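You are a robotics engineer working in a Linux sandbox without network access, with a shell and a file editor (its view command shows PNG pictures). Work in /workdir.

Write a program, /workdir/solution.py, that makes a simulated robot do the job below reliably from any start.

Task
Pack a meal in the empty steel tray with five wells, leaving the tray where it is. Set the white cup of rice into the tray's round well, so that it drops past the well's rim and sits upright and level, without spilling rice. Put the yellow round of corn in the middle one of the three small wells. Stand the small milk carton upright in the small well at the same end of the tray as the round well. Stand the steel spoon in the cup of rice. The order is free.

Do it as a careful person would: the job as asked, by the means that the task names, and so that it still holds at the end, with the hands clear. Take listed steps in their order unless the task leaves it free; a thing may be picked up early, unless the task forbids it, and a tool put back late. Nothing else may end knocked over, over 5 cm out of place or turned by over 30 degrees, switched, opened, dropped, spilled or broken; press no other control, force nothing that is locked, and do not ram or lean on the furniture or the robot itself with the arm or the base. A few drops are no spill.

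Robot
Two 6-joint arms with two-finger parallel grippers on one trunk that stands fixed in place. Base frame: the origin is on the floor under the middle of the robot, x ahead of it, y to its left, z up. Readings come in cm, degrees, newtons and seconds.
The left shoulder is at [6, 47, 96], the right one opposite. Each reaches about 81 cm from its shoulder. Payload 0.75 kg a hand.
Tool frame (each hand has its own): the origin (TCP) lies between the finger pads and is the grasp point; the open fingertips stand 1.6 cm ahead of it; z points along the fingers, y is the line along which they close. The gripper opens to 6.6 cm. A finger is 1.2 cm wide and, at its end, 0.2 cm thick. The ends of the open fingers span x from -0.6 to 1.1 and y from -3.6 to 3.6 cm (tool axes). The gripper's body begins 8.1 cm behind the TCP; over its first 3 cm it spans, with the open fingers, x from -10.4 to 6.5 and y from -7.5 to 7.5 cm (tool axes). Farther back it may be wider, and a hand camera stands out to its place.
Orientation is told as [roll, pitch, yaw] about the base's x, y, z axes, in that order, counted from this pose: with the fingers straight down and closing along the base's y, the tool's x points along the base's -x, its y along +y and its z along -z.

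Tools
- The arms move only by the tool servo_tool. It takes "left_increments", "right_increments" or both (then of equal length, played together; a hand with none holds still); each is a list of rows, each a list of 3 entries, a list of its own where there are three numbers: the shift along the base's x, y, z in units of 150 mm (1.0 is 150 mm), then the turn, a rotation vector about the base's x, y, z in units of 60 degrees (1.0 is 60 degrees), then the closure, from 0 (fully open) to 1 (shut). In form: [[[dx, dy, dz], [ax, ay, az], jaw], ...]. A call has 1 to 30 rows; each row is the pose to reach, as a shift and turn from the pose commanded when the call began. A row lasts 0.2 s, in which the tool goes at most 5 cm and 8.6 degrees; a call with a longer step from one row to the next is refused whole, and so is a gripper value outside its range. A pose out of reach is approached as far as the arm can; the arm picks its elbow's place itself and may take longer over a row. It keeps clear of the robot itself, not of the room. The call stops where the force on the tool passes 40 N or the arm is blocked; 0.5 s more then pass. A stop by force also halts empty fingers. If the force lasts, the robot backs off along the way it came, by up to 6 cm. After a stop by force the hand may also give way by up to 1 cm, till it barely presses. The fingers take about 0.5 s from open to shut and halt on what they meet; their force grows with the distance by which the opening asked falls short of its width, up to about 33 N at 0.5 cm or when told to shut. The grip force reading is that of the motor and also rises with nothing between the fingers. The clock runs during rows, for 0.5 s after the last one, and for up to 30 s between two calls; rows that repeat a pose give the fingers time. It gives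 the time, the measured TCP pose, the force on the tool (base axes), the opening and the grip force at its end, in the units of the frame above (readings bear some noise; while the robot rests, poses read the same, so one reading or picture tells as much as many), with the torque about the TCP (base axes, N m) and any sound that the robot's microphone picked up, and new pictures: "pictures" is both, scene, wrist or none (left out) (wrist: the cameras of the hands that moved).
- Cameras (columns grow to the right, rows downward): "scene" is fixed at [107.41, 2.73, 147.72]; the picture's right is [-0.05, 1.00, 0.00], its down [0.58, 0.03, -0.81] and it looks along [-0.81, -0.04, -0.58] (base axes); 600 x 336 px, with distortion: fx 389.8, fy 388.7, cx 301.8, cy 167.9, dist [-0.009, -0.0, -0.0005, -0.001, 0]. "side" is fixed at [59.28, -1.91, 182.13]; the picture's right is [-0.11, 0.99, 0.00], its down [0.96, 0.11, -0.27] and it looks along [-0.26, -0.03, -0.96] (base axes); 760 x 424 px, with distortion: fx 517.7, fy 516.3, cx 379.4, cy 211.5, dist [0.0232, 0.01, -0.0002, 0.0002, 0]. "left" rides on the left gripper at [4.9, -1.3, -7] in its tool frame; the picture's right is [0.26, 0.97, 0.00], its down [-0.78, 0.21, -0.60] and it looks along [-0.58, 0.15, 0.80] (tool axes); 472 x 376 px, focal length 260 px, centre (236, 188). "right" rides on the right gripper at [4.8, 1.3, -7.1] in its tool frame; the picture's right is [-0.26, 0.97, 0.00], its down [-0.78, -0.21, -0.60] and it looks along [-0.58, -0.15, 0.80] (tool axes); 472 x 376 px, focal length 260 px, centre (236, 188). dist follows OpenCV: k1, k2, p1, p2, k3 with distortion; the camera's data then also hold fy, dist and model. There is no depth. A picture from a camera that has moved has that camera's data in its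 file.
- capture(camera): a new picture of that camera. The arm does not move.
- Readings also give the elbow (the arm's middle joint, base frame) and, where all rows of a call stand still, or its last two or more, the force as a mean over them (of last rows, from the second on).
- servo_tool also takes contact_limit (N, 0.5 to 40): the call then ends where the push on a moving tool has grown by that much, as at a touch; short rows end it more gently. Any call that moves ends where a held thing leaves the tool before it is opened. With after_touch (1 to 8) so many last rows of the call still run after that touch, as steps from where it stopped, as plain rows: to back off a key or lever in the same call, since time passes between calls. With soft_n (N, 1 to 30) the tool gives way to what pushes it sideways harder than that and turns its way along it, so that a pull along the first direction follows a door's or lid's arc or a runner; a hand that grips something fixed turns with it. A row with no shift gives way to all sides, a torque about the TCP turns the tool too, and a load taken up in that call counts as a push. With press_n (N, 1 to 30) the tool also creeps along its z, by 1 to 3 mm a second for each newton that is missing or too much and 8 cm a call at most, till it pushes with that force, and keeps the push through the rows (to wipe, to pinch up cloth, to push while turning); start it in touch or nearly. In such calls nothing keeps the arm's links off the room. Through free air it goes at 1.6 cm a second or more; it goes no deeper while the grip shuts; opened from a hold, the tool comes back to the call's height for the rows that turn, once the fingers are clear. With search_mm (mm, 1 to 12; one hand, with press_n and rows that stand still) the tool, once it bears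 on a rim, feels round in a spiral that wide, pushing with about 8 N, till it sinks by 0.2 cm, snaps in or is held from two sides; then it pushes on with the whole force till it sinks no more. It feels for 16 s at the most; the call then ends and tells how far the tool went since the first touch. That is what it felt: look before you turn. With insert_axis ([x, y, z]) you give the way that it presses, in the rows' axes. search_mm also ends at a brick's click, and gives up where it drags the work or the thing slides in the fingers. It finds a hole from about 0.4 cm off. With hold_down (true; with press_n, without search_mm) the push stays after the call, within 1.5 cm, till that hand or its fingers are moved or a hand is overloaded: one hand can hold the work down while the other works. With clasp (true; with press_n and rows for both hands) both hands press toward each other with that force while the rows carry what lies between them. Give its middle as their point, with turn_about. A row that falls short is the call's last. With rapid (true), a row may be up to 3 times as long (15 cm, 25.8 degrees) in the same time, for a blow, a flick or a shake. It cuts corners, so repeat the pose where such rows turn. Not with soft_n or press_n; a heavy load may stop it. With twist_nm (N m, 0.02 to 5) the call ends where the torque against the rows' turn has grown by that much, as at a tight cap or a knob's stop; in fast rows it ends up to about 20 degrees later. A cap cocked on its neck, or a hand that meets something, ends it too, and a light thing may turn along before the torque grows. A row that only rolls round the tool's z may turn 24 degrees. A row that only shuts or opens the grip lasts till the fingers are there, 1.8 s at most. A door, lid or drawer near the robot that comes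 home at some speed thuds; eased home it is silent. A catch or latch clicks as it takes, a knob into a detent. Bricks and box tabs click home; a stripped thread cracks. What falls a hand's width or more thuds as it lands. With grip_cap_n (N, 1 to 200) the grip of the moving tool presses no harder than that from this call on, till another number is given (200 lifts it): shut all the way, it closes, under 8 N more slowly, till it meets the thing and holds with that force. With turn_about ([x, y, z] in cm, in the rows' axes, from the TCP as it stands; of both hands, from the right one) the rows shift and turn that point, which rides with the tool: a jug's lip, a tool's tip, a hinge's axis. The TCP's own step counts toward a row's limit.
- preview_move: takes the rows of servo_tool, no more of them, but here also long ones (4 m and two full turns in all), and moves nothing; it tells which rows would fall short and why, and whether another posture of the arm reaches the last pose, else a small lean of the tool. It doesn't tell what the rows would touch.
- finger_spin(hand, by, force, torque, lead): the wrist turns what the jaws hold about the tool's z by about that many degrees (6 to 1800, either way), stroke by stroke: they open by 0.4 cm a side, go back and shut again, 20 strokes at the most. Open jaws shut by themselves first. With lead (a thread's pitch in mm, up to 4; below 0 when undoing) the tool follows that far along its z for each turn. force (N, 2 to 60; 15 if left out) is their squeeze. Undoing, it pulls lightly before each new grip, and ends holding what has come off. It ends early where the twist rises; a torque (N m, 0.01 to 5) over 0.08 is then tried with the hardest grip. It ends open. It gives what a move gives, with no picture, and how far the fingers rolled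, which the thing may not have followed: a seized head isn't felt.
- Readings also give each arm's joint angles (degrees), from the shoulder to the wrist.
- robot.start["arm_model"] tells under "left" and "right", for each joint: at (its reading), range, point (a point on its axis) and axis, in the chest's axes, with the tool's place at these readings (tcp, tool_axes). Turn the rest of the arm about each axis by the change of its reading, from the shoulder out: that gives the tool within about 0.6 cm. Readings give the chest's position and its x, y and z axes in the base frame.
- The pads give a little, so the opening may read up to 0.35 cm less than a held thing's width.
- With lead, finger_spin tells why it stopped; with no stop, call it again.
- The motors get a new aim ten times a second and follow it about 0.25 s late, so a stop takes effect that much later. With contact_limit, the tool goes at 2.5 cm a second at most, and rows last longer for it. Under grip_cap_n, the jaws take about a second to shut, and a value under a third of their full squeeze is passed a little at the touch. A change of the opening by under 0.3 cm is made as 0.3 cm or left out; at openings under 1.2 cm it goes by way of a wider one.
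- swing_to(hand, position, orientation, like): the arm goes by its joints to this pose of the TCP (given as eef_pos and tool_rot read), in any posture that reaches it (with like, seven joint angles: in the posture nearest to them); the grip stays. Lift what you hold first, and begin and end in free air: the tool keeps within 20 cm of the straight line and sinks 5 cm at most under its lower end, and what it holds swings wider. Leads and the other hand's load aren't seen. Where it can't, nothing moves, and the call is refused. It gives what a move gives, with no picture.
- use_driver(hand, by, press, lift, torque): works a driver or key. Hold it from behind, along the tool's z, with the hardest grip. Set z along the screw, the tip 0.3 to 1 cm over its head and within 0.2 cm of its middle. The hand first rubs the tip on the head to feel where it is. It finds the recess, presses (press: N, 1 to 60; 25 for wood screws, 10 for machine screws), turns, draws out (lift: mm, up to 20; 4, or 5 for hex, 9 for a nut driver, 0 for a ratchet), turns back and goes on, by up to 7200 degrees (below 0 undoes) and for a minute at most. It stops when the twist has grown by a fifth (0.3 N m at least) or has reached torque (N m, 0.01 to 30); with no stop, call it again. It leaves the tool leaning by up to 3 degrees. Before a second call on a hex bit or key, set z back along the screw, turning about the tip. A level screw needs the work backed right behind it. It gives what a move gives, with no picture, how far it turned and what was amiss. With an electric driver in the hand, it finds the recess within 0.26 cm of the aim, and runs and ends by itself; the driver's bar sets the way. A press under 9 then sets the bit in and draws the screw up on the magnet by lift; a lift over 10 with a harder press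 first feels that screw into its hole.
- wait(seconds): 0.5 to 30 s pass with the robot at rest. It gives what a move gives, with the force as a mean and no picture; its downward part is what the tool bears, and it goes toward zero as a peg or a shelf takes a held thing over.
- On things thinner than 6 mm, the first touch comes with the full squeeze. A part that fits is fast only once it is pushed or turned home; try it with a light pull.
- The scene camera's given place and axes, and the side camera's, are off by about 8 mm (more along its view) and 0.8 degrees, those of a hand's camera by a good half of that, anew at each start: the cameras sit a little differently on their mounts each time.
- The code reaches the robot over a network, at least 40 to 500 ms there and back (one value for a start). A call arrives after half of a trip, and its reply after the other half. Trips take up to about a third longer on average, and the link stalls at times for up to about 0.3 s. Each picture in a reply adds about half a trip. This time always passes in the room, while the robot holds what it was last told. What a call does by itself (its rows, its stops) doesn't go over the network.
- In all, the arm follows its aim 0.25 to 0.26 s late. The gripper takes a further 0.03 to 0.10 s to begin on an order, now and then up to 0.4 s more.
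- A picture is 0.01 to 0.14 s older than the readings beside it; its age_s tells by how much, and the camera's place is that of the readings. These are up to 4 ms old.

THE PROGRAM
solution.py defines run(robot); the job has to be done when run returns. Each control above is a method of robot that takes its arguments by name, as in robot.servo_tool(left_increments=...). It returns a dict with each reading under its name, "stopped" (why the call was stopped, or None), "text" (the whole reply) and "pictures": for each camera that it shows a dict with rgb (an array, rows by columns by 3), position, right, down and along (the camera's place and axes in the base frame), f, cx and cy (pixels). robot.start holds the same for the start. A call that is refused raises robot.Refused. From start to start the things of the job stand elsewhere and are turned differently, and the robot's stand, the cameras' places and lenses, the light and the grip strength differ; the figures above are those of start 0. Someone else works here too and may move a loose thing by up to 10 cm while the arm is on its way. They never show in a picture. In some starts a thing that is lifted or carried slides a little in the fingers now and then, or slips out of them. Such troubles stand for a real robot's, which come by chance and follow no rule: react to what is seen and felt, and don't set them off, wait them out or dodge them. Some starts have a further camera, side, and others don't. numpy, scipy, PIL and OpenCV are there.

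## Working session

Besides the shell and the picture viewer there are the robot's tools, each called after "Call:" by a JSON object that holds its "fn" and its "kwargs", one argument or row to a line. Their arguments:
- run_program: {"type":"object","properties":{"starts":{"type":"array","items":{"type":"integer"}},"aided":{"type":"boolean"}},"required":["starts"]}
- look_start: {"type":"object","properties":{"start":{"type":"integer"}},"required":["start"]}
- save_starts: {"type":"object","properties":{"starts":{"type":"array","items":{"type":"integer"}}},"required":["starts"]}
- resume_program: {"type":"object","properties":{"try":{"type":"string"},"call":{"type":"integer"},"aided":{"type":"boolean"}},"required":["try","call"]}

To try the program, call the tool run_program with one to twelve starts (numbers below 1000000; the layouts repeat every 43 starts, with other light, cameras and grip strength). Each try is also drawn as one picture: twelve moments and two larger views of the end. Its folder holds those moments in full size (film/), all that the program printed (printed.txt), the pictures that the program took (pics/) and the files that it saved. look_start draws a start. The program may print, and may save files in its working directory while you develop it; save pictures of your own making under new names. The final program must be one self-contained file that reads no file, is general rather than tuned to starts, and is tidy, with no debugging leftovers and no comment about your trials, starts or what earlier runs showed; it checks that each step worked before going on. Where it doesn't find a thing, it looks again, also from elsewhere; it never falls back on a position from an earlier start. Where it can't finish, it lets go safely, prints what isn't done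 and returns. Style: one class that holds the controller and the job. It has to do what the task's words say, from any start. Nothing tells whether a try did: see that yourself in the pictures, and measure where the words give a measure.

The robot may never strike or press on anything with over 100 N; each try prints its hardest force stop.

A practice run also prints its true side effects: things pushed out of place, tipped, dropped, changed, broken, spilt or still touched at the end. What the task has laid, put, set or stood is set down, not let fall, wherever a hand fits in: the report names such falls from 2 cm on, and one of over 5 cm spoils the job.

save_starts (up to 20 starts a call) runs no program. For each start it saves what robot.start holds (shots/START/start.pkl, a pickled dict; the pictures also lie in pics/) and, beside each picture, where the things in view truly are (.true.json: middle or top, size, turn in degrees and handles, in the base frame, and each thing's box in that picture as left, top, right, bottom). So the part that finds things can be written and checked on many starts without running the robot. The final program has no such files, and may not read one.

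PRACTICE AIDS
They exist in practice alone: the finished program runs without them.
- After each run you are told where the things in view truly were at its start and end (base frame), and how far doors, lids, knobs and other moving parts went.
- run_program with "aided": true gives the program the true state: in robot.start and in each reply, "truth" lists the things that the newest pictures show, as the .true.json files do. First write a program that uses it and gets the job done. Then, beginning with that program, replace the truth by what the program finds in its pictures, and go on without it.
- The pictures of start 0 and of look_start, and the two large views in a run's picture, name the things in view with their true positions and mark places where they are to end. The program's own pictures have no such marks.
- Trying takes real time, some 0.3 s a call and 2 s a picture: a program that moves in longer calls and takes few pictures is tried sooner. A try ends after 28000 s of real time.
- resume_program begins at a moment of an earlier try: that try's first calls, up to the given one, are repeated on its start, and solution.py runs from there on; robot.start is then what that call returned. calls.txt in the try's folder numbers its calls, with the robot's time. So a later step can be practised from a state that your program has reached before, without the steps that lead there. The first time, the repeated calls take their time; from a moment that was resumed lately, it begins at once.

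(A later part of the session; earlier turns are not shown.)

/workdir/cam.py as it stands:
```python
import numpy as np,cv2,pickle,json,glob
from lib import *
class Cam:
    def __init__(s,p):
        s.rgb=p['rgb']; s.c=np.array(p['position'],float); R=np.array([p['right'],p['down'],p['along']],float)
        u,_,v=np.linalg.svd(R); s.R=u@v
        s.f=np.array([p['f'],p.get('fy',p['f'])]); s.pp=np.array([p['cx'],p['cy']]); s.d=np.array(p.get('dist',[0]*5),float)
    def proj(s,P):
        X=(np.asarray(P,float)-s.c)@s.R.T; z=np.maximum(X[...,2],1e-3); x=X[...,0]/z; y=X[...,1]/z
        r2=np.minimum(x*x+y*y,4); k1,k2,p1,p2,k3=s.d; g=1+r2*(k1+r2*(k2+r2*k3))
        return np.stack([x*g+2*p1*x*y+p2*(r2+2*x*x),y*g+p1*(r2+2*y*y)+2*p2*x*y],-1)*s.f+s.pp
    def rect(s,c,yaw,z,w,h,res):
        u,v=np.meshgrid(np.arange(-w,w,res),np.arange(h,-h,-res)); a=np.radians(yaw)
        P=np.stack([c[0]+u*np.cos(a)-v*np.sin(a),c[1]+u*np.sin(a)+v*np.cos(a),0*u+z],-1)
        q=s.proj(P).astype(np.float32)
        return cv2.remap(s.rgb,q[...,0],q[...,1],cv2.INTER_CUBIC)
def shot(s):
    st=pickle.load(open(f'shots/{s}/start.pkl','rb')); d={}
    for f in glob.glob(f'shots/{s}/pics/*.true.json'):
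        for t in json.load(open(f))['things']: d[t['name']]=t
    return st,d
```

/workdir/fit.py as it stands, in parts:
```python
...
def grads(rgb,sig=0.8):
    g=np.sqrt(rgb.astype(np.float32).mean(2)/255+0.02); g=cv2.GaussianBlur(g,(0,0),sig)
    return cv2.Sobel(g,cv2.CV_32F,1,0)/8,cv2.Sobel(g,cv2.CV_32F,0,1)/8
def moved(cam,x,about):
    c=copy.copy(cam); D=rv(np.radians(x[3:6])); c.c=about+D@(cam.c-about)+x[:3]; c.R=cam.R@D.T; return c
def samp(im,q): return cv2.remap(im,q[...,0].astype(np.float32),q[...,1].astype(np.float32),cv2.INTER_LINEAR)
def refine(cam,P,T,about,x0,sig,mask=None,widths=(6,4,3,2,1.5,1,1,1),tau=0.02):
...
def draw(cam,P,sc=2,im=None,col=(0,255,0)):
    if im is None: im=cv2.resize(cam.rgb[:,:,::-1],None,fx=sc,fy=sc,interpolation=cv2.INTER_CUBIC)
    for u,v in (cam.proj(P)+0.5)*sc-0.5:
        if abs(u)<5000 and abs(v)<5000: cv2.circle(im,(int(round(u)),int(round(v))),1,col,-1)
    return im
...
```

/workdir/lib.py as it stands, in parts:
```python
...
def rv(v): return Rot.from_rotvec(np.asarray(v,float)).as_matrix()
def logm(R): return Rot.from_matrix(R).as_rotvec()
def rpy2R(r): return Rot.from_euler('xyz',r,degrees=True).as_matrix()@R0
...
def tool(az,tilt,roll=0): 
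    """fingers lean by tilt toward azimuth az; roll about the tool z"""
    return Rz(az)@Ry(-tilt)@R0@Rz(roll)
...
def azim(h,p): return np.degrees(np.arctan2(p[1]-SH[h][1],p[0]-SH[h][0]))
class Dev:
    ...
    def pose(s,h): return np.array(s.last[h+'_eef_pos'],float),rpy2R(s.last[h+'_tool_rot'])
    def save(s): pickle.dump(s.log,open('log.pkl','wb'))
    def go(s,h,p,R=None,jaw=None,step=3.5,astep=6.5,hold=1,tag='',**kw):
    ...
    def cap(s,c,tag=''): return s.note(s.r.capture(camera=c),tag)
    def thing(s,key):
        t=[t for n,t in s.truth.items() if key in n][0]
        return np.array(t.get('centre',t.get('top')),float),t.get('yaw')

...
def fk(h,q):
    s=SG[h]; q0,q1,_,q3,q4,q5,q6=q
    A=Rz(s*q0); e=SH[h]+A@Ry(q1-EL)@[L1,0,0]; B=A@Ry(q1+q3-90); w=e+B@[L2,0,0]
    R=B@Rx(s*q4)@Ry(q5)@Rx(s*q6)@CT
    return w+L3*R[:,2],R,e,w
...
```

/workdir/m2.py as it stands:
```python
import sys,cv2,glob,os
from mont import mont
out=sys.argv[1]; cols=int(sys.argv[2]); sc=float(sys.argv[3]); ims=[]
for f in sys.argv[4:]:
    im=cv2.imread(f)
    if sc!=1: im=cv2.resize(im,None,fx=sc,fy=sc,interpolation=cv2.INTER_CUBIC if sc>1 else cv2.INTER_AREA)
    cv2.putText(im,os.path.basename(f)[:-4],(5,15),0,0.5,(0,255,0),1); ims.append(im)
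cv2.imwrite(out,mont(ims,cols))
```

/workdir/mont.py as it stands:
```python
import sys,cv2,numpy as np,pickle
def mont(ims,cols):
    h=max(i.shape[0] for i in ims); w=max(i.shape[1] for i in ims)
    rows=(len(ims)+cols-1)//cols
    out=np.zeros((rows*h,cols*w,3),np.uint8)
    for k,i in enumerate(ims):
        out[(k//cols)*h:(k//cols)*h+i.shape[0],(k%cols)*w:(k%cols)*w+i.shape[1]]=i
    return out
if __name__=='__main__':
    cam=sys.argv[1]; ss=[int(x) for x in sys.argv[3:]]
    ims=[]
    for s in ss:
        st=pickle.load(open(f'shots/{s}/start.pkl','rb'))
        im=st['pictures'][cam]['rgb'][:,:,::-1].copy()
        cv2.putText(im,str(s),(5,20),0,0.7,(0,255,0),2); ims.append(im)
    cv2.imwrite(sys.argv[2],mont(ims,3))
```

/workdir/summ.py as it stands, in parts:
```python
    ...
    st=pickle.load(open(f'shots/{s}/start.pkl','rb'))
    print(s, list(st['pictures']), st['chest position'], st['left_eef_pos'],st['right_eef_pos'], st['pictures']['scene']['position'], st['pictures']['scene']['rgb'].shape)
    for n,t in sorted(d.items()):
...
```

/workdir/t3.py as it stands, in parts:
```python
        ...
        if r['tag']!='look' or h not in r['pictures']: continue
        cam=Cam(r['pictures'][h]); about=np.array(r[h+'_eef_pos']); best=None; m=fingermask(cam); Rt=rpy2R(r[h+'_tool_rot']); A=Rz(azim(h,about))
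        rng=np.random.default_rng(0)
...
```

```bash
cd /workdir; R=$(ls -d runs/* | tail -1); cut -c1-110 $R/out.txt; python3 m2.py v/a.png 4 1 $(ls $R/pics/*right.png | tail -n +2)
```

```text
park left t 2.2 cmd [ 25.  35. 116.] err [ 0.34 -0.3   0.32] [-0.5  1.   0.1] F [10.2, -7.4, 9.7] w 6.59 0.1 q
park right t 4.4 cmd [ 22. -30. 116.] err [0.34 0.28 0.24] [ 0.5  0.6 -0.1] F [7.1, 10.2, 7.9] w 6.59 0.1 q [4
fing right t 6.7 cmd [ 36. -16. 106.] err [-0.16 -0.22  0.07] [ 0.5  0.5 -0.2] F [-16.8, -17.2, -11.9] w 6.59 
fing right t 8.2 cmd [ 36. -16. 106.] err [-0.15 -0.19  0.15] [ 0.4  0.7 -0.2] F [-3.6, -3.7, -0.6] w 5.0 0.0 
fing right t 9.6 cmd [ 36. -16. 106.] err [-0.14 -0.18  0.14] [ 0.4  0.7 -0.2] F [-7.0, -6.6, -2.2] w 3.3 0.0 
fing right t 11.1 cmd [ 36. -16. 106.] err [-0.12 -0.17  0.12] [ 0.4  0.7 -0.2] F [1.0, 0.9, 4.1] w 1.7 0.0 q 
 right t 13.2 cmd [ 36. -16. 106.] err [-0.16 -0.22  0.14] [ 0.3  0.8 -0.2] F [-3.4, -3.2, -1.4] w 6.59 0.0 q 
 right t 14.6 cmd [ 30. -18. 112.] err [ 0.26  0.29 -0.63] [-0.4  1.6  0.2] F [13.5, 14.5, 10.0] w 6.59 0.2 q 
view right t 17.2 cmd [ 34.  -6. 112.] err [-0.14 -0.02  0.23] [-0.2  0.9  0.6] F [3.7, 4.3, 7.2] w 6.59 0.1 q
pose left t 19.5 cmd [ 37.  17. 108.] err [-0.24  0.34  0.21] [-0.3  0.2  0. ] F [-13.0, 13.1, -7.9] w 6.59 0.
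pose left t 21.9 cmd [ 37.  17. 108.] err [-0.21  0.14  0.22] [-0.4  0.7  0.1] F [-8.7, 8.1, -6.2] w 6.59 0.1 
pose left t 24.4 cmd [ 37.  17. 108.] err [-0.14  0.23  0.21] [0.1 1.4 0.4] F [-14.2, 13.5, -10.5] w 6.59 0.0 
pose left t 26.8 cmd [ 37.  17. 108.] err [-0.15  0.24  0.22] [0.9 1.6 0.5] F [-5.2, 5.0, -1.6] w 6.59 0.0 q [
pose left t 29.5 cmd [ 37.  17. 108.] err [-0.01  0.1   0.17] [ 0.3  1.6 -0.5] F [3.0, -2.8, 3.6] w 0.0 25.9 q
pose left t 33.3 cmd [ 37.  17. 108.] err [ 0.21 -0.06 -0.66] [ 0.4  0.8 -0.1] F [12.6, -10.4, 7.2] w 0.0 26.3
```

View /workdir/v/a.png

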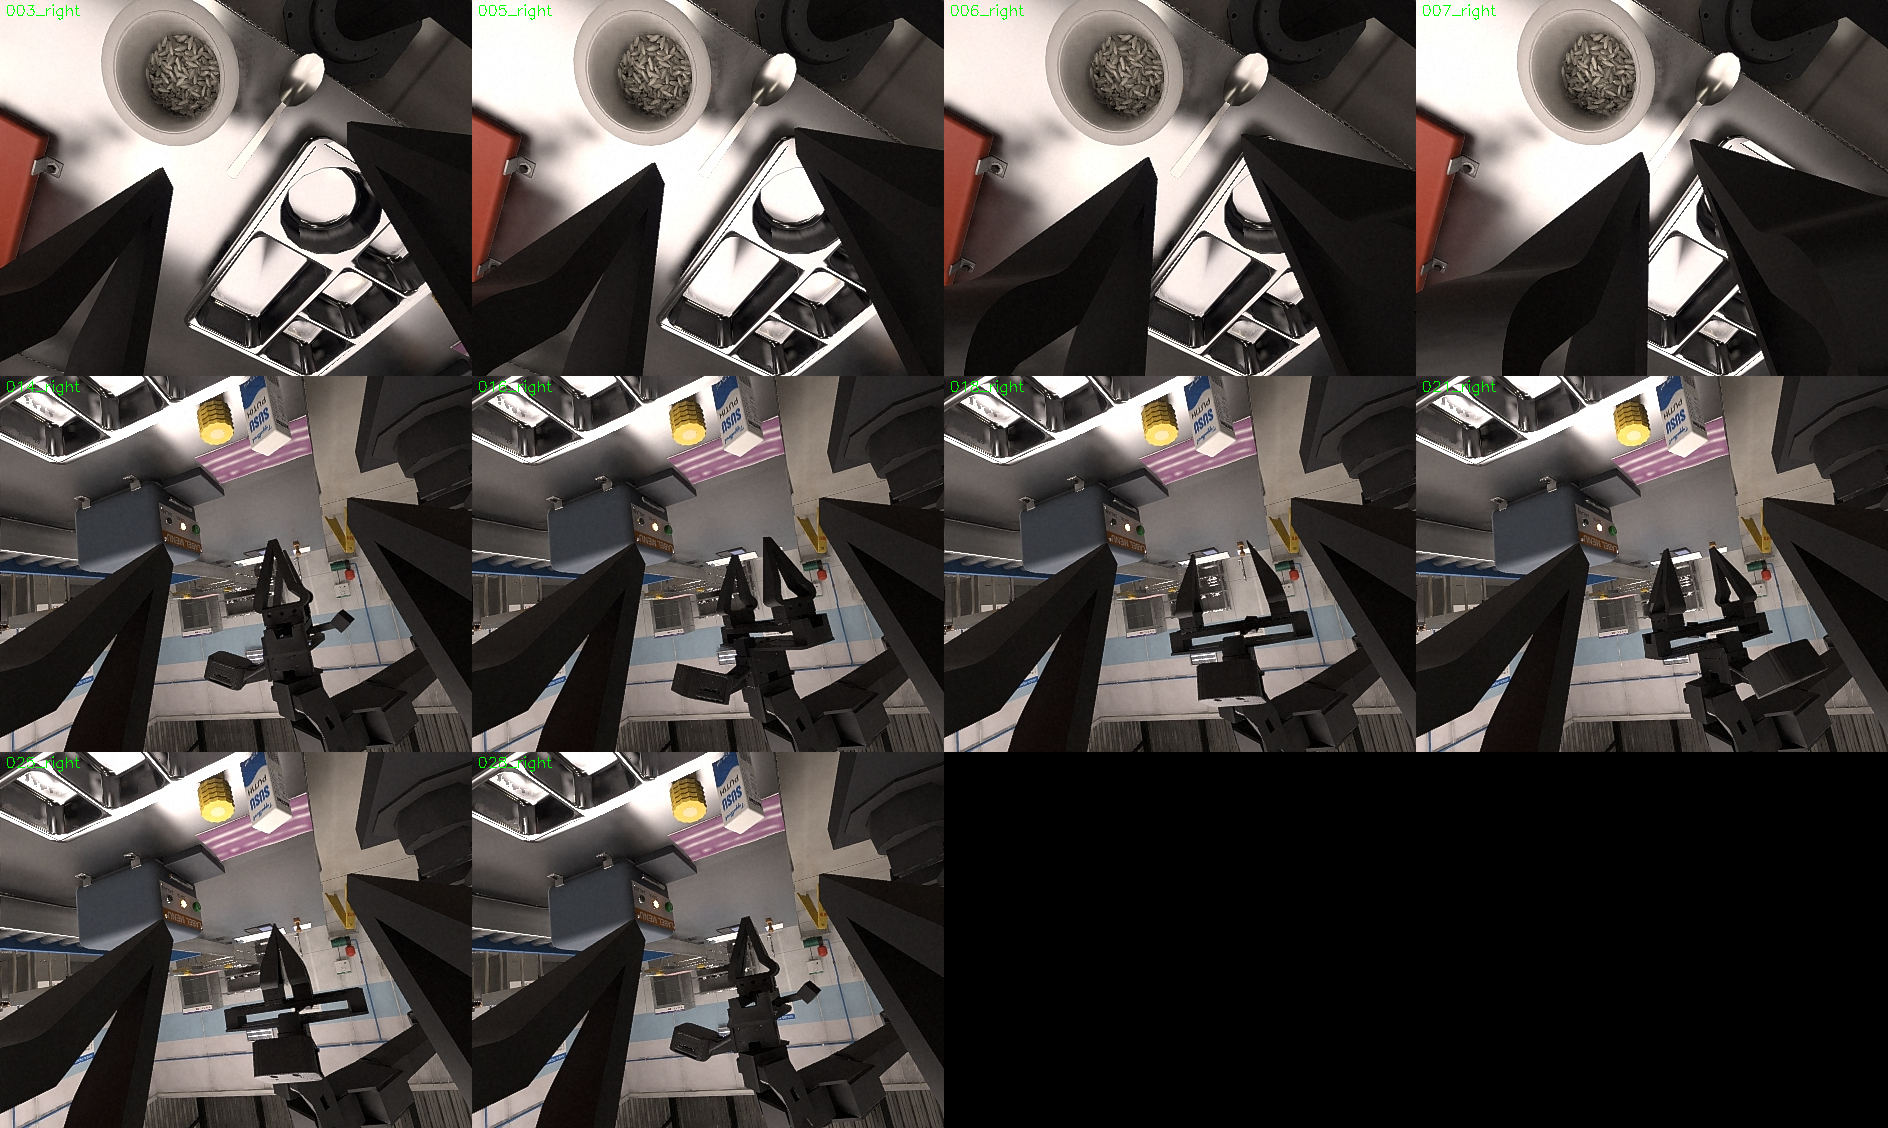

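```bash
cd /workdir; cat > t4.py <<'E'
from fit import *
from mont import mont
log=pickle.load(open('runs/005_start11/log.pkl','rb'))
views=[]; last=None
for r in log:
    if 'left_eef_pos' in r: last=r
    if r['tag']=='hand' and 'right' in r['pictures']: views.append((Cam(r['pictures']['right']),np.array(last['left_eef_pos']),rpy2R(last['left_tool_rot'])))
ims=[]
for k,ax,off in ((5,0,0),(4,1,0),(2,1,0)):
    cam,p,R=views[k]; res=0.04
    u,z=np.meshgrid(np.arange(-13,11,res),np.arange(-24,4,res))
    P=p+u[...,None]*R[:,ax]+z[...,None]*R[:,2]
    im=samp(cam.rgb,cam.proj(P))[:,:,::-1]; im=(255*(im/255.)**0.55).astype(np.uint8).copy()
    for a in range(-12,11,2):
        x=int((a+13)/res); cv2.line(im,(x,0),(x,im.shape[0]),(0,255,0) if a==0 else (0,130,0),1); cv2.putText(im,str(a),(x,12),0,0.4,(0,255,255))
    for a in range(-24,4,2):
        y=int((a+24)/res); cv2.line(im,(0,y),(im.shape[1],y),(0,255,0) if a==0 else (0,130,0),1); cv2.putText(im,str(a),(0,y),0,0.4,(0,255,255))
    ims.append(im)
cv2.imwrite('v/a.png',mont(ims,3))
# fingertip corners in the start pictures
for h in ('left','right'):
  A=[]
  for s in range(33):
    st,d=shot(s); cam=Cam(st['pictures'][h]); p=np.array(st[h+'_eef_pos']); R=rpy2R(st[h+'_tool_rot'])
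    A.append(np.r_[R.T@(cam.c-p),(cam.R@R).ravel(),cam.f[0],cam.pp,cam.rgb.shape[:2]])
  print(h,np.round(np.mean(A,0),3),np.round(np.std(A,0),3))
E
python3 t4.py
```

```text
left [ 4.806e+00 -1.262e+00 -7.080e+00  2.560e-01  9.670e-01 -0.000e+00
 -7.760e-01  2.050e-01 -5.970e-01 -5.770e-01  1.530e-01  8.020e-01
  2.604e+02  2.360e+02  1.880e+02  3.760e+02  4.720e+02] [0.046 0.05  0.024 0.001 0.    0.001 0.001 0.001 0.001 0.001 0.001 0.001
 0.    0.    0.    0.    0.   ]
right [ 4.809e+00  1.291e+00 -7.151e+00 -2.560e-01  9.670e-01  0.000e+00
 -7.760e-01 -2.050e-01 -5.970e-01 -5.770e-01 -1.530e-01  8.020e-01
  2.604e+02  2.360e+02  1.880e+02  3.760e+02  4.720e+02] [0.058 0.053 0.019 0.001 0.    0.001 0.001 0.001 0.001 0.001 0.001 0.001
 0.    0.    0.    0.    0.   ]
```

View /workdir/v/a.png

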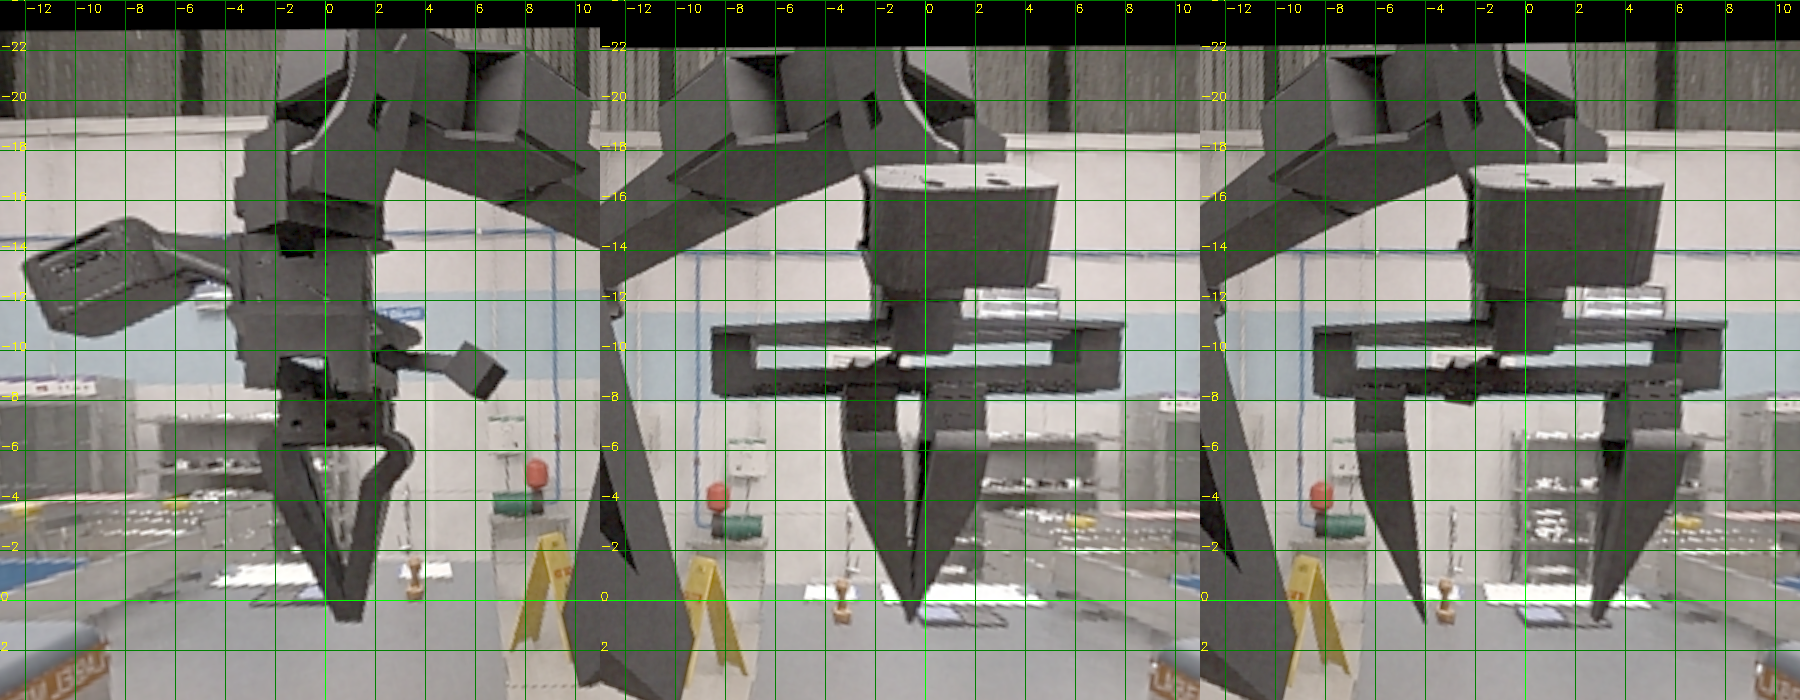

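```bash
cd /workdir; cat > t5.py <<'E'
from fit import *
from mont import mont
from scipy.optimize import least_squares
def fmodel(m,half=3.3):
    x1,x2,dy,z0,bx,by,cx,cy,th=m; P=[];T=[]
    for sg in (-1,1):
        for a,b,n in (([x1,half+dy,z0],[x2,half+dy,z0],6),([x1,half+dy,z0],[x1+3*bx,half+dy+3*by,z0-3],10),([x2,half+dy+th,z0],[x2+3*cx,half+dy+th+3*cy,z0-3],10)):
            a=np.array(a)*[1,sg,1];b=np.array(b)*[1,sg,1]
            for s in (np.arange(n)+1)/(n+1): P.append(a+s*(b-a));T.append((b-a)/np.linalg.norm(b-a))
    return np.array(P),np.array(T)
def toolcam(st,h,pic=None):
    cam=Cam(pic or st['pictures'][h]); p=np.array(st[h+'_eef_pos']); R=rpy2R(st[h+'_tool_rot'])
    cam.c=R.T@(cam.c-p); cam.R=cam.R@R; return cam
if __name__=='__main__':
  m=np.array([-0.1,1.1,0,1.6,-0.43,0.04,0.19,0.47,0.1]); m0=m.copy()
  cams=[toolcam(shot(s)[0],h) for s in range(33) for h in ('left','right')]
  for rnd in range(3):
    P,T=fmodel(m); obs=[];X=[]
    for cam in cams:
        best=None
        for x0 in ([0,0],[.5,0],[-.5,0],[0,.5],[0,-.5]):
            x,q=refine(cam,P,T,cam.c,np.r_[x0,0,0,0,0],[.4,.4,.4,.3,.3,.3],widths=(8,5,3,2,1.5),tau=0.05)
            if best is None or q>best[1]: best=(x,q)
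        x=best[0]; c=moved(cam,x,cam.c); gx,gy=grads(cam.rgb); q=c.proj(P); t=c.proj(P+.01*T)-q; t/=np.linalg.norm(t,axis=1)[:,None]; n=np.c_[t[:,1],-t[:,0]]
        s=np.linspace(-6,6,61); Q=q[:,None]+s[None,:,None]*n[:,None]; r=np.abs(samp(gx,Q)*n[:,:1]+samp(gy,Q)*n[:,1:]); k=r.argmax(1)
        obs.append((q+s[k][:,None]*n,n,r.max(1)>0.03)); X.append(x)
    def res(v):
        P,_=fmodel(v[:9]); out=[(v[:9]-m0)/0.3]
        for i,cam in enumerate(cams):
            x=v[9+6*i:15+6*i]; q,n,ok=obs[i]; e=((moved(cam,x,cam.c).proj(P)-q)*n).sum(1)*ok; out+=[np.tanh(e/1.5)*1.5/0.7,x/.3]
        return np.concatenate(out)
    from scipy.sparse import lil_matrix
    S=lil_matrix((9+len(cams)*58,9+6*len(cams))); S[:,:9]=1
    for i in range(len(cams)): S[9+58*i:9+58*(i+1),9+6*i:15+6*i]=1
    o=least_squares(res,np.r_[m,np.ravel(X)],jac_sparsity=S,max_nfev=15); m=o.x[:9]; X=o.x[9:].reshape(-1,6)
    print(np.round(m,3),np.sqrt(np.mean(o.fun**2)),np.round(X[0::2].mean(0),2),np.round(X[1::2].mean(0),2),np.round(X.std(0),2))
  P,T=fmodel(m)
  cv2.imwrite('v/a.png',mont([draw(moved(cams[i],X[i],cams[i].c),P,2)[150:550] for i in (0,1,10,11)],2))
E
time python3 t5.py
```

```text
[ 0.439  1.228 -0.364  0.698 -0.42   0.102  0.203  0.429  0.282] 0.8232561115622821 [-0.09  0.12  0.08 -0.01  0.01 -0.04] [ 0.07 -0.1  -0.05 -0.03 -0.    0.11] [0.3  0.27 0.34 0.2  0.14 0.35]
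[ 0.431  1.26  -0.387  0.602 -0.363  0.099  0.204  0.426  0.262] 0.6733751743788394 [-0.1   0.14  0.07 -0.03 -0.   -0.01] [ 0.08 -0.13 -0.04 -0.01 -0.    0.03] [0.32 0.29 0.35 0.17 0.14 0.26]
[ 0.444  1.274 -0.395  0.582 -0.364  0.099  0.204  0.424  0.249] 0.6636005150393822 [-0.1   0.14  0.07 -0.03 -0.01 -0.03] [ 0.08 -0.13 -0.04 -0.02 -0.    0.04] [0.32 0.29 0.35 0.17 0.14 0.26]
real	0m15.918s
user	0m15.470s
sys	0m0.186s
```

View /workdir/v/a.png

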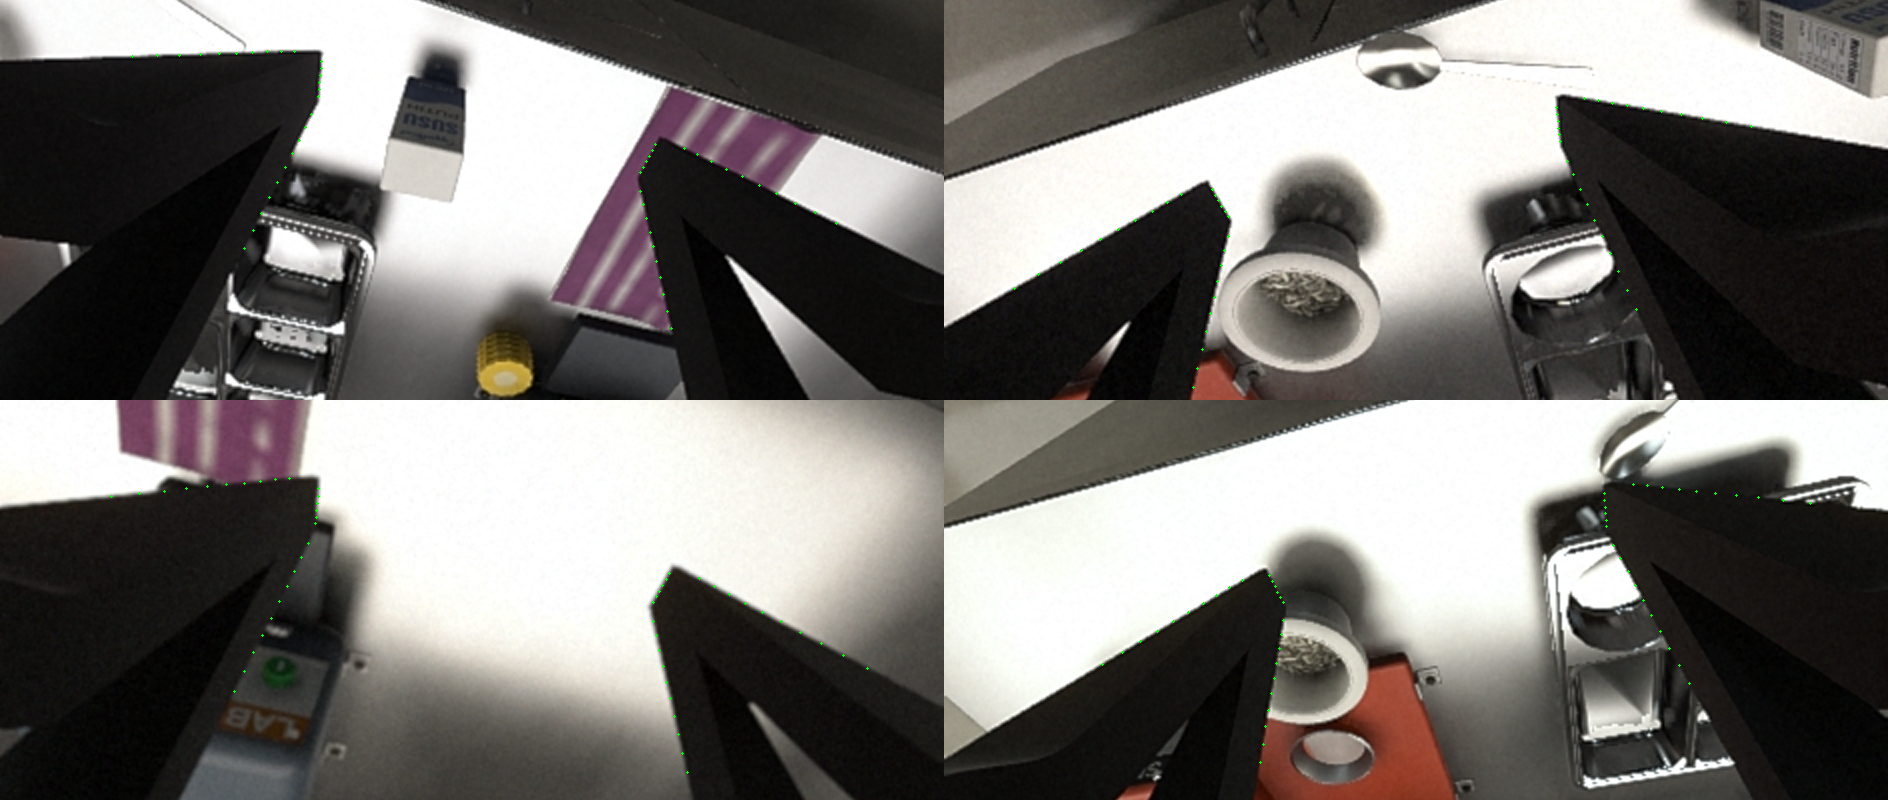

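```bash
cd /workdir; cat > t6.py <<'E'
from t5 import *
from scipy.sparse import lil_matrix
items=[]  # (cam, half, group)
for s in range(33):
    for k,h in enumerate(('left','right')):
        st=shot(s)[0]; items.append((toolcam(st,h),st[h+'_grip_width']/2,2*s+k))
for run,s,tags in (('003_start0',0,('jaw',)),('005_start11',11,('fing',))):
    for r in pickle.load(open(f'runs/{run}/log.pkl','rb')):
        if r['tag'] in tags:
            for k,h in enumerate(('left','right')):
                if h in r['pictures'] and r[h+'_grip_width']>1: items.append((toolcam(r,h),r[h+'_grip_width']/2,2*s+k))
m=np.array([0.444,1.274,-0.395,0.582,-0.364,0.099,0.204,0.424,0.249])
k=1.13; c=np.array([4.8,0,-7.1]); m[0]=c[0]+(m[0]-c[0])*k; m[1]=c[0]+(m[1]-c[0])*k; m[3]=c[2]+(m[3]-c[2])*k; m[2]=0; m0=m.copy()
for rnd in range(3):
    obs=[];X=np.zeros((66,6))
    for cam,half,g in items:
        P,T=fmodel(m,half); best=None
        for x0 in ([0,0],[.5,0],[-.5,0],[0,.5],[0,-.5]):
            x,q=refine(cam,P,T,cam.c,np.r_[x0,0,0,0,0],[.4,.4,.4,.3,.3,.3],widths=(8,5,3,2,1.5),tau=0.05)
            if best is None or q>best[1]: best=(x,q)
        x=best[0]; c=moved(cam,x,cam.c); gx,gy=grads(cam.rgb); q=c.proj(P); t=c.proj(P+.01*T)-q; t/=np.linalg.norm(t,axis=1)[:,None]; n=np.c_[t[:,1],-t[:,0]]
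        s=np.linspace(-6,6,61); Q=q[:,None]+s[None,:,None]*n[:,None]; r=np.abs(samp(gx,Q)*n[:,:1]+samp(gy,Q)*n[:,1:]); k=r.argmax(1)
        obs.append((q+s[k][:,None]*n,n,r.max(1)>0.03)); X[g]=x
    def res(v):
        out=[(v[:9]-m0)/1.0,v[9:]/np.tile([.33,.33,.33,.3,.3,.3],66)]
        for i,(cam,half,g) in enumerate(items):
            P,_=fmodel(v[:9],half); x=v[9+6*g:15+6*g]; q,n,ok=obs[i]; e=((moved(cam,x,cam.c).proj(P)-q)*n).sum(1)*ok; out+=[np.tanh(e/2)*2/1.5]
        return np.concatenate(out)
    S=lil_matrix((9+396+len(items)*52,9+396)); S[:,:9]=1
    for i in range(396): S[9+i,9+i]=1
    for i,(_,_,g) in enumerate(items): S[405+52*i:405+52*(i+1),9+6*g:15+6*g]=1
    o=least_squares(res,np.r_[m,np.ravel(X)],jac_sparsity=S,max_nfev=25); m=o.x[:9]; X=o.x[9:].reshape(-1,6)
    print(np.round(m,3),np.sqrt(np.mean(o.fun[405:]**2))*1.5,np.round(X[0::2].mean(0),2),np.round(X[1::2].mean(0),2),np.round(X.std(0),2))
pickle.dump((m,X),open('mount.pkl','wb'))
for s in (0,1,9,11): print(s,np.round(X[2*s],2),np.round(X[2*s+1],2))
E
time python3 t6.py
```

```text
[-0.107  0.841 -0.015  1.551 -0.361  0.098  0.202  0.434  0.252] 0.5790386155445258 [-0.09  0.    0.06 -0.02 -0.01  0.  ] [ 0.09  0.   -0.06 -0.03  0.    0.04] [0.35 0.29 0.39 0.12 0.06 0.2 ]
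[-0.112  0.837 -0.013  1.558 -0.363  0.099  0.202  0.433  0.255] 0.5845107151139126 [-0.09  0.    0.06 -0.02 -0.01  0.01] [ 0.09  0.   -0.06 -0.03  0.01  0.03] [0.35 0.29 0.39 0.12 0.06 0.2 ]
[-0.11   0.839 -0.013  1.556 -0.362  0.099  0.202  0.433  0.252] 0.5840973489931534 [-0.09  0.    0.06 -0.02 -0.01  0.01] [ 0.09  0.   -0.06 -0.03  0.01  0.03] [0.35 0.29 0.39 0.12 0.06 0.2 ]
0 [-0.41 -0.21 -0.71 -0.28 -0.12 -0.04] [ 0.15  0.63  0.22 -0.19 -0.02 -0.37]
1 [-0.2   0.48  0.65  0.16  0.01 -0.3 ] [-0.19 -0.05  0.64 -0.07  0.1   0.13]
9 [ 0.37 -0.01 -0.27  0.17  0.04 -0.3 ] [ 0.5  -0.03 -0.42  0.03  0.08 -0.02]
11 [-0.29 -0.12  0.07  0.12 -0.07 -0.16] [ 0.16 -0.65  0.54 -0.21  0.17  0.15]
real	0m32.787s
user	0m31.903s
sys	0m0.170s
```

```bash
cd /workdir; cat > t7.py <<'E'
from fit import *
from scipy.optimize import least_squares
E=pickle.load(open('err.pkl','rb')); m,MX=pickle.load(open('mount.pkl','rb'))
IDX=[0,1,3,4,5,6]
for run in sorted({e[0] for e in E}):
  for k,h in enumerate(('left','right')):
    es=[e for e in E if e[0]==run and e[1]==h]; mx=MX[2*int(run.split('start')[1])+k]; c0=np.array([4.8,-1.28 if h=='left' else 1.29,-7.1])
    def res(v,pr=True):
        out=[]
        for _,_,x,qual,q,p,R in es:
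            dq=np.zeros(7); dq[IDX]=v[:6]; p0,R0_,_,_=fk(h,q); p1,R1,_,_=fk(h,q+dq)
            D=R1@R0_.T; Rt=D@R; pt=p+p1-p0
            mr=mx[3:]+v[6:9]; mt=mx[:3]+np.cross(np.radians(v[6:9]),c0-[.4,0,1.5])+v[9:12]
            Dc=Rt@rv(np.radians(mr))@R.T; cc=pt+Rt@(c0+mt)
            pe=cc-Dc@R@c0-p      # equivalent shift about the TCP
            A=Rz(azim(h,p)).T
            out+=[A@(pe-x[:3])/0.12,A@(np.degrees(logm(Dc))-x[3:])/0.35]
        if not pr: return np.array(out).reshape(-1,6)*[.12,.12,.12,.35,.35,.35]
        return np.concatenate(out+[v[:6]/[1,1,1,2,2,2],v[6:9]/.4,v[9:]/.05])
    o=least_squares(res,np.zeros(12),loss='soft_l1'); r=res(o.x,False)
    print(run,h,np.round(o.x,2),'\n   rms',np.round(np.sqrt((r**2).mean(0)),2),'max',np.round(np.abs(r).max(0),2))
E
python3 t7.py
```

```text
004_start1 left [ 0.65 -0.54  0.31 -0.96 -0.7   1.67  0.05 -0.04 -0.05 -0.   -0.01 -0.02] 
   rms [0.14 0.11 0.18 0.17 0.29 0.43] max [0.31 0.27 0.48 0.3  0.61 1.21]
004_start1 right [ 1.08 -0.89  1.14 -1.28 -1.96  0.22  0.27 -0.21  0.01  0.01  0.01 -0.01] 
   rms [0.07 0.06 0.11 0.17 0.22 0.2 ] max [0.14 0.11 0.23 0.3  0.39 0.47]
004_start11 left [ 1.24 -0.48  0.59 -2.43 -0.94 -0.65 -0.1  -0.17  0.03  0.   -0.02 -0.01] 
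   rms [0.12 0.12 0.15 0.22 0.28 0.29] max [0.26 0.29 0.4  0.35 0.69 0.63]
004_start11 right [ 0.82 -0.39  0.56 -1.38 -0.78  0.16  0.44 -0.43 -0.01  0.02  0.01 -0.  ] 
   rms [0.06 0.08 0.13 0.16 0.21 0.2 ] max [0.14 0.19 0.26 0.41 0.37 0.47]
004_start9 left [-1.31  1.29 -1.59  1.41  3.35 -2.47 -0.04  0.17  0.05 -0.01  0.01 -0.01] 
   rms [0.07 0.12 0.08 0.21 0.21 0.21] max [0.12 0.22 0.17 0.32 0.41 0.3 ]
004_start9 right [ 0.05  0.05  0.17 -1.32  0.77 -1.33  0.2  -0.02 -0.05  0.    0.01 -0.01] 
   rms [0.13 0.21 0.19 0.53 0.41 0.32] max [0.32 0.52 0.42 1.23 0.71 0.65]
```

```bash
cd /workdir; cat >> lib.py <<'E'
CAL={1:{'left':[0.65,-0.54,0,0.31,-0.96,-0.7,1.67],'right':[1.08,-0.89,0,1.14,-1.28,-1.96,0.22]},
 11:{'left':[1.24,-0.48,0,0.59,-2.43,-0.94,-0.65],'right':[0.82,-0.39,0,0.56,-1.38,-0.78,0.16]},
 9:{'left':[-1.31,1.29,0,-1.59,1.41,3.35,-2.47],'right':[0.05,0.05,0,0.17,-1.32,0.77,-1.33]}}
TIP=np.array([0.37,0,1.55])
class Dev2(Dev):
    def __init__(s,robot):
        s.full=robot.start; super().__init__(robot)
        s.cal=CAL[{44.8:1,36.4:11,40.2:9}[s.thing('rice')[0][0]]]
    def note(s,rep,tag=''):
        if 't' in rep: s.full=rep
        super().note(rep,tag); s.last=s.full; return rep
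    def true(s,h):
        p,R=s.pose(h); q=np.array(s.last[h+'_joint angles']); p0,Ra,_,_=fk(h,q); p1,Rb,_,_=fk(h,q+s.cal[h])
        return p+p1-p0,Rb@Ra.T@R
    def to(s,h,p,R=None,n=1,tol=0.15,pictures='none',tag='',**kw):
        """bring the true TCP to p"""
        if R is None: R=s.aim
        s.aim=R
        for k in range(n):
            pt,Rt=s.true(h); pc,Rc=s.cmd[h]
            if k and np.linalg.norm(p-pt)<tol: break
            rep=s.go(h,pc+p-pt,R@Rt.T@Rc,tag=tag,**kw)
            pt,Rt=s.true(h); print('      true err',np.round(pt-p,2),np.round(np.degrees(logm(Rt@R.T)),1))
            if rep['stopped']: break
        if pictures!='none': s.cap(h,tag)
    def show(s,key):
        t=[t for n,t in s.truth.items() if key in n][0]; print('   >>',key,t['centre'],'yaw',t['yaw'],'tilt',t['tilt'],t['foot_top_z'])
def jaw(w): return float(np.clip(1-w/6.6,0,1))
def unit(a): return np.array([np.cos(np.radians(a)),np.sin(np.radians(a)),0])
UP=np.array([0,0,1.])
E
cat > solution.py <<'E'
import sys; sys.path.insert(0,'/workdir')
from lib import *
def run(robot):
    sys.stdout=open('out.txt','w',buffering=1)
    d=Dev2(robot); h='right'
    d.go('left',[25,35,116],tool(-30,0),tag='park')
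    c,_=d.thing('rice'); az=azim(h,c)
    p=c-unit(az)*9; p[2]=97
    d.to(h,p+UP*8,tool(az,30)); d.to(h,p,tool(az,30),pictures='wrist',tag='cuplook')
    for tilt,side,lean in ((0,1,0),(25,1,0),(45,1,0),(45,-1,0),(25,1,7)):
        print('==== tilt',tilt,side,lean)
        c,_=d.thing('rice'); az=azim(h,c); R=rv(unit(az)*np.radians(-lean*side))@tool(az,tilt)
        tip=c+side*unit(az+90)*3.75+unit(az)*1.7*np.tan(np.radians(tilt))*0.75; tip[2]=92-1.7
        p=tip-R@TIP
        d.to(h,p+UP*6,R,jaw=jaw(3.8),n=2)
        d.to(h,p,n=3,step=1.5,pictures='wrist',tag='at')
        d.to(h,p,jaw=1,hold=4,grip_cap_n=20,pictures='wrist',tag='shut'); d.show('rice')
        d.to(h,p+UP*7,step=1,n=2,pictures='wrist',tag='up'); d.show('rice'); d.cap('scene')
        print('cup in tool',np.round(d.true(h)[1].T@(d.thing('rice')[0]-d.true(h)[0]),2),'was',np.round(R.T@(c-p),2))
        d.to(h,p+UP*0.3,step=1,n=2,pictures='wrist',tag='down'); d.show('rice')
        d.go(h,d.cmd[h][0],jaw=jaw(3.2),hold=3)
        d.to(h,p+UP*7,step=1.5,pictures='wrist',tag='off'); d.show('rice')
    d.save()
E
```

```text
(no output)
```

Call:
{"fn": "run_program", "kwargs": {
  "starts": [11],
  "aided": true
}}

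```text
start 11: the program ran to its end; ended at 107 s after 93 calls; force stops 0; side effects: none; picture: runs/006_start11/film.png
truly, at the start (base frame, cm): rice measuring cup middle [36.4, -23.7, 88.5], turned -100.0 degrees; left meal tray round well top [40.0, -4.6, 85.3], turned -90.0 degrees; corn round middle [41.9, 18.0, 86.8], turned 104.0 degrees; left meal tray middle small well top [48.6, 5.4, 85.3], turned -90.0 degrees; small plain milk carton middle [34.6, 15.8, 89.7], turned 28.0 degrees; left meal tray corner well top [39.3, 5.4, 85.3], turned -90.0 degrees; tasting spoon middle [35.9, -14.3, 85.2], turned 176.0 degrees; steel meal tray middle [48.6, 0.0, 87.3], turned -90.0 degrees; counter cloth middle [39.4, 31.8, 85.1], its own corners [[49.5, 25.9, 85.1], [49.4, 26.1, 85.3], [29.4, 26.4, 85.2], [29.5, 26.1, 85.1]], 52% lying open; cup sealer lever middle [65.2, -45.0, 110.3], turned to -0.0 degrees (shut 0.0, open 63.0)
truly, at the end (base frame, cm): rice measuring cup middle [40.5, -21.5, 88.5], turned -79.0 degrees; left meal tray round well top [40.0, -4.6, 85.3], turned -90.0 degrees; corn round middle [41.9, 18.0, 86.8], turned 104.0 degrees; left meal tray middle small well top [48.6, 5.4, 85.3], turned -90.0 degrees; small plain milk carton middle [34.6, 15.8, 89.7], turned 28.0 degrees; left meal tray corner well top [39.3, 5.4, 85.3], turned -90.0 degrees; tasting spoon middle [35.9, -14.3, 85.2], turned 176.0 degrees; steel meal tray middle [48.6, 0.0, 87.3], turned -90.0 degrees; counter cloth middle [39.4, 31.8, 85.1], its own corners [[49.5, 25.9, 85.1], [49.4, 26.1, 85.3], [29.4, 26.4, 85.2], [29.5, 26.1, 85.1]], 52% lying open; cup sealer lever middle [65.2, -45.0, 110.3], turned to -0.0 degrees (shut 0.0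, open 63.0); label printer start button middle [58.3, 40.0, 93.2], slid to -0.0 (shut 0.0, open 0.5); packing counter third column first drawer middle [48.2, 10.0, 67.1], slid to 0.0 (shut 0.0, open 43.2); cup sealer switch middle [48.7, -59.5, 89.0], turned to 0.0 degrees (shut 0.0, open 90.0)
truly, parts that move: cup sealer lever turns from 0 (shut) to 63 (open) degrees: -0 at the start, -0 to -0 on the way, -0 at the end; label printer start button slides from 0 (shut) to 5 (open) mm: -0 at the start, -0 to -0 on the way, -0 at the end; cup sealer switch turns from 0 (shut) to 90 (open) degrees: 0 at the start, 0 to 0 on the way, 0 at the end; packing counter third column first drawer slides from 0 (shut) to 432 (open) mm: 0 at the start, 0 to 0 on the way, 0 at the end
```

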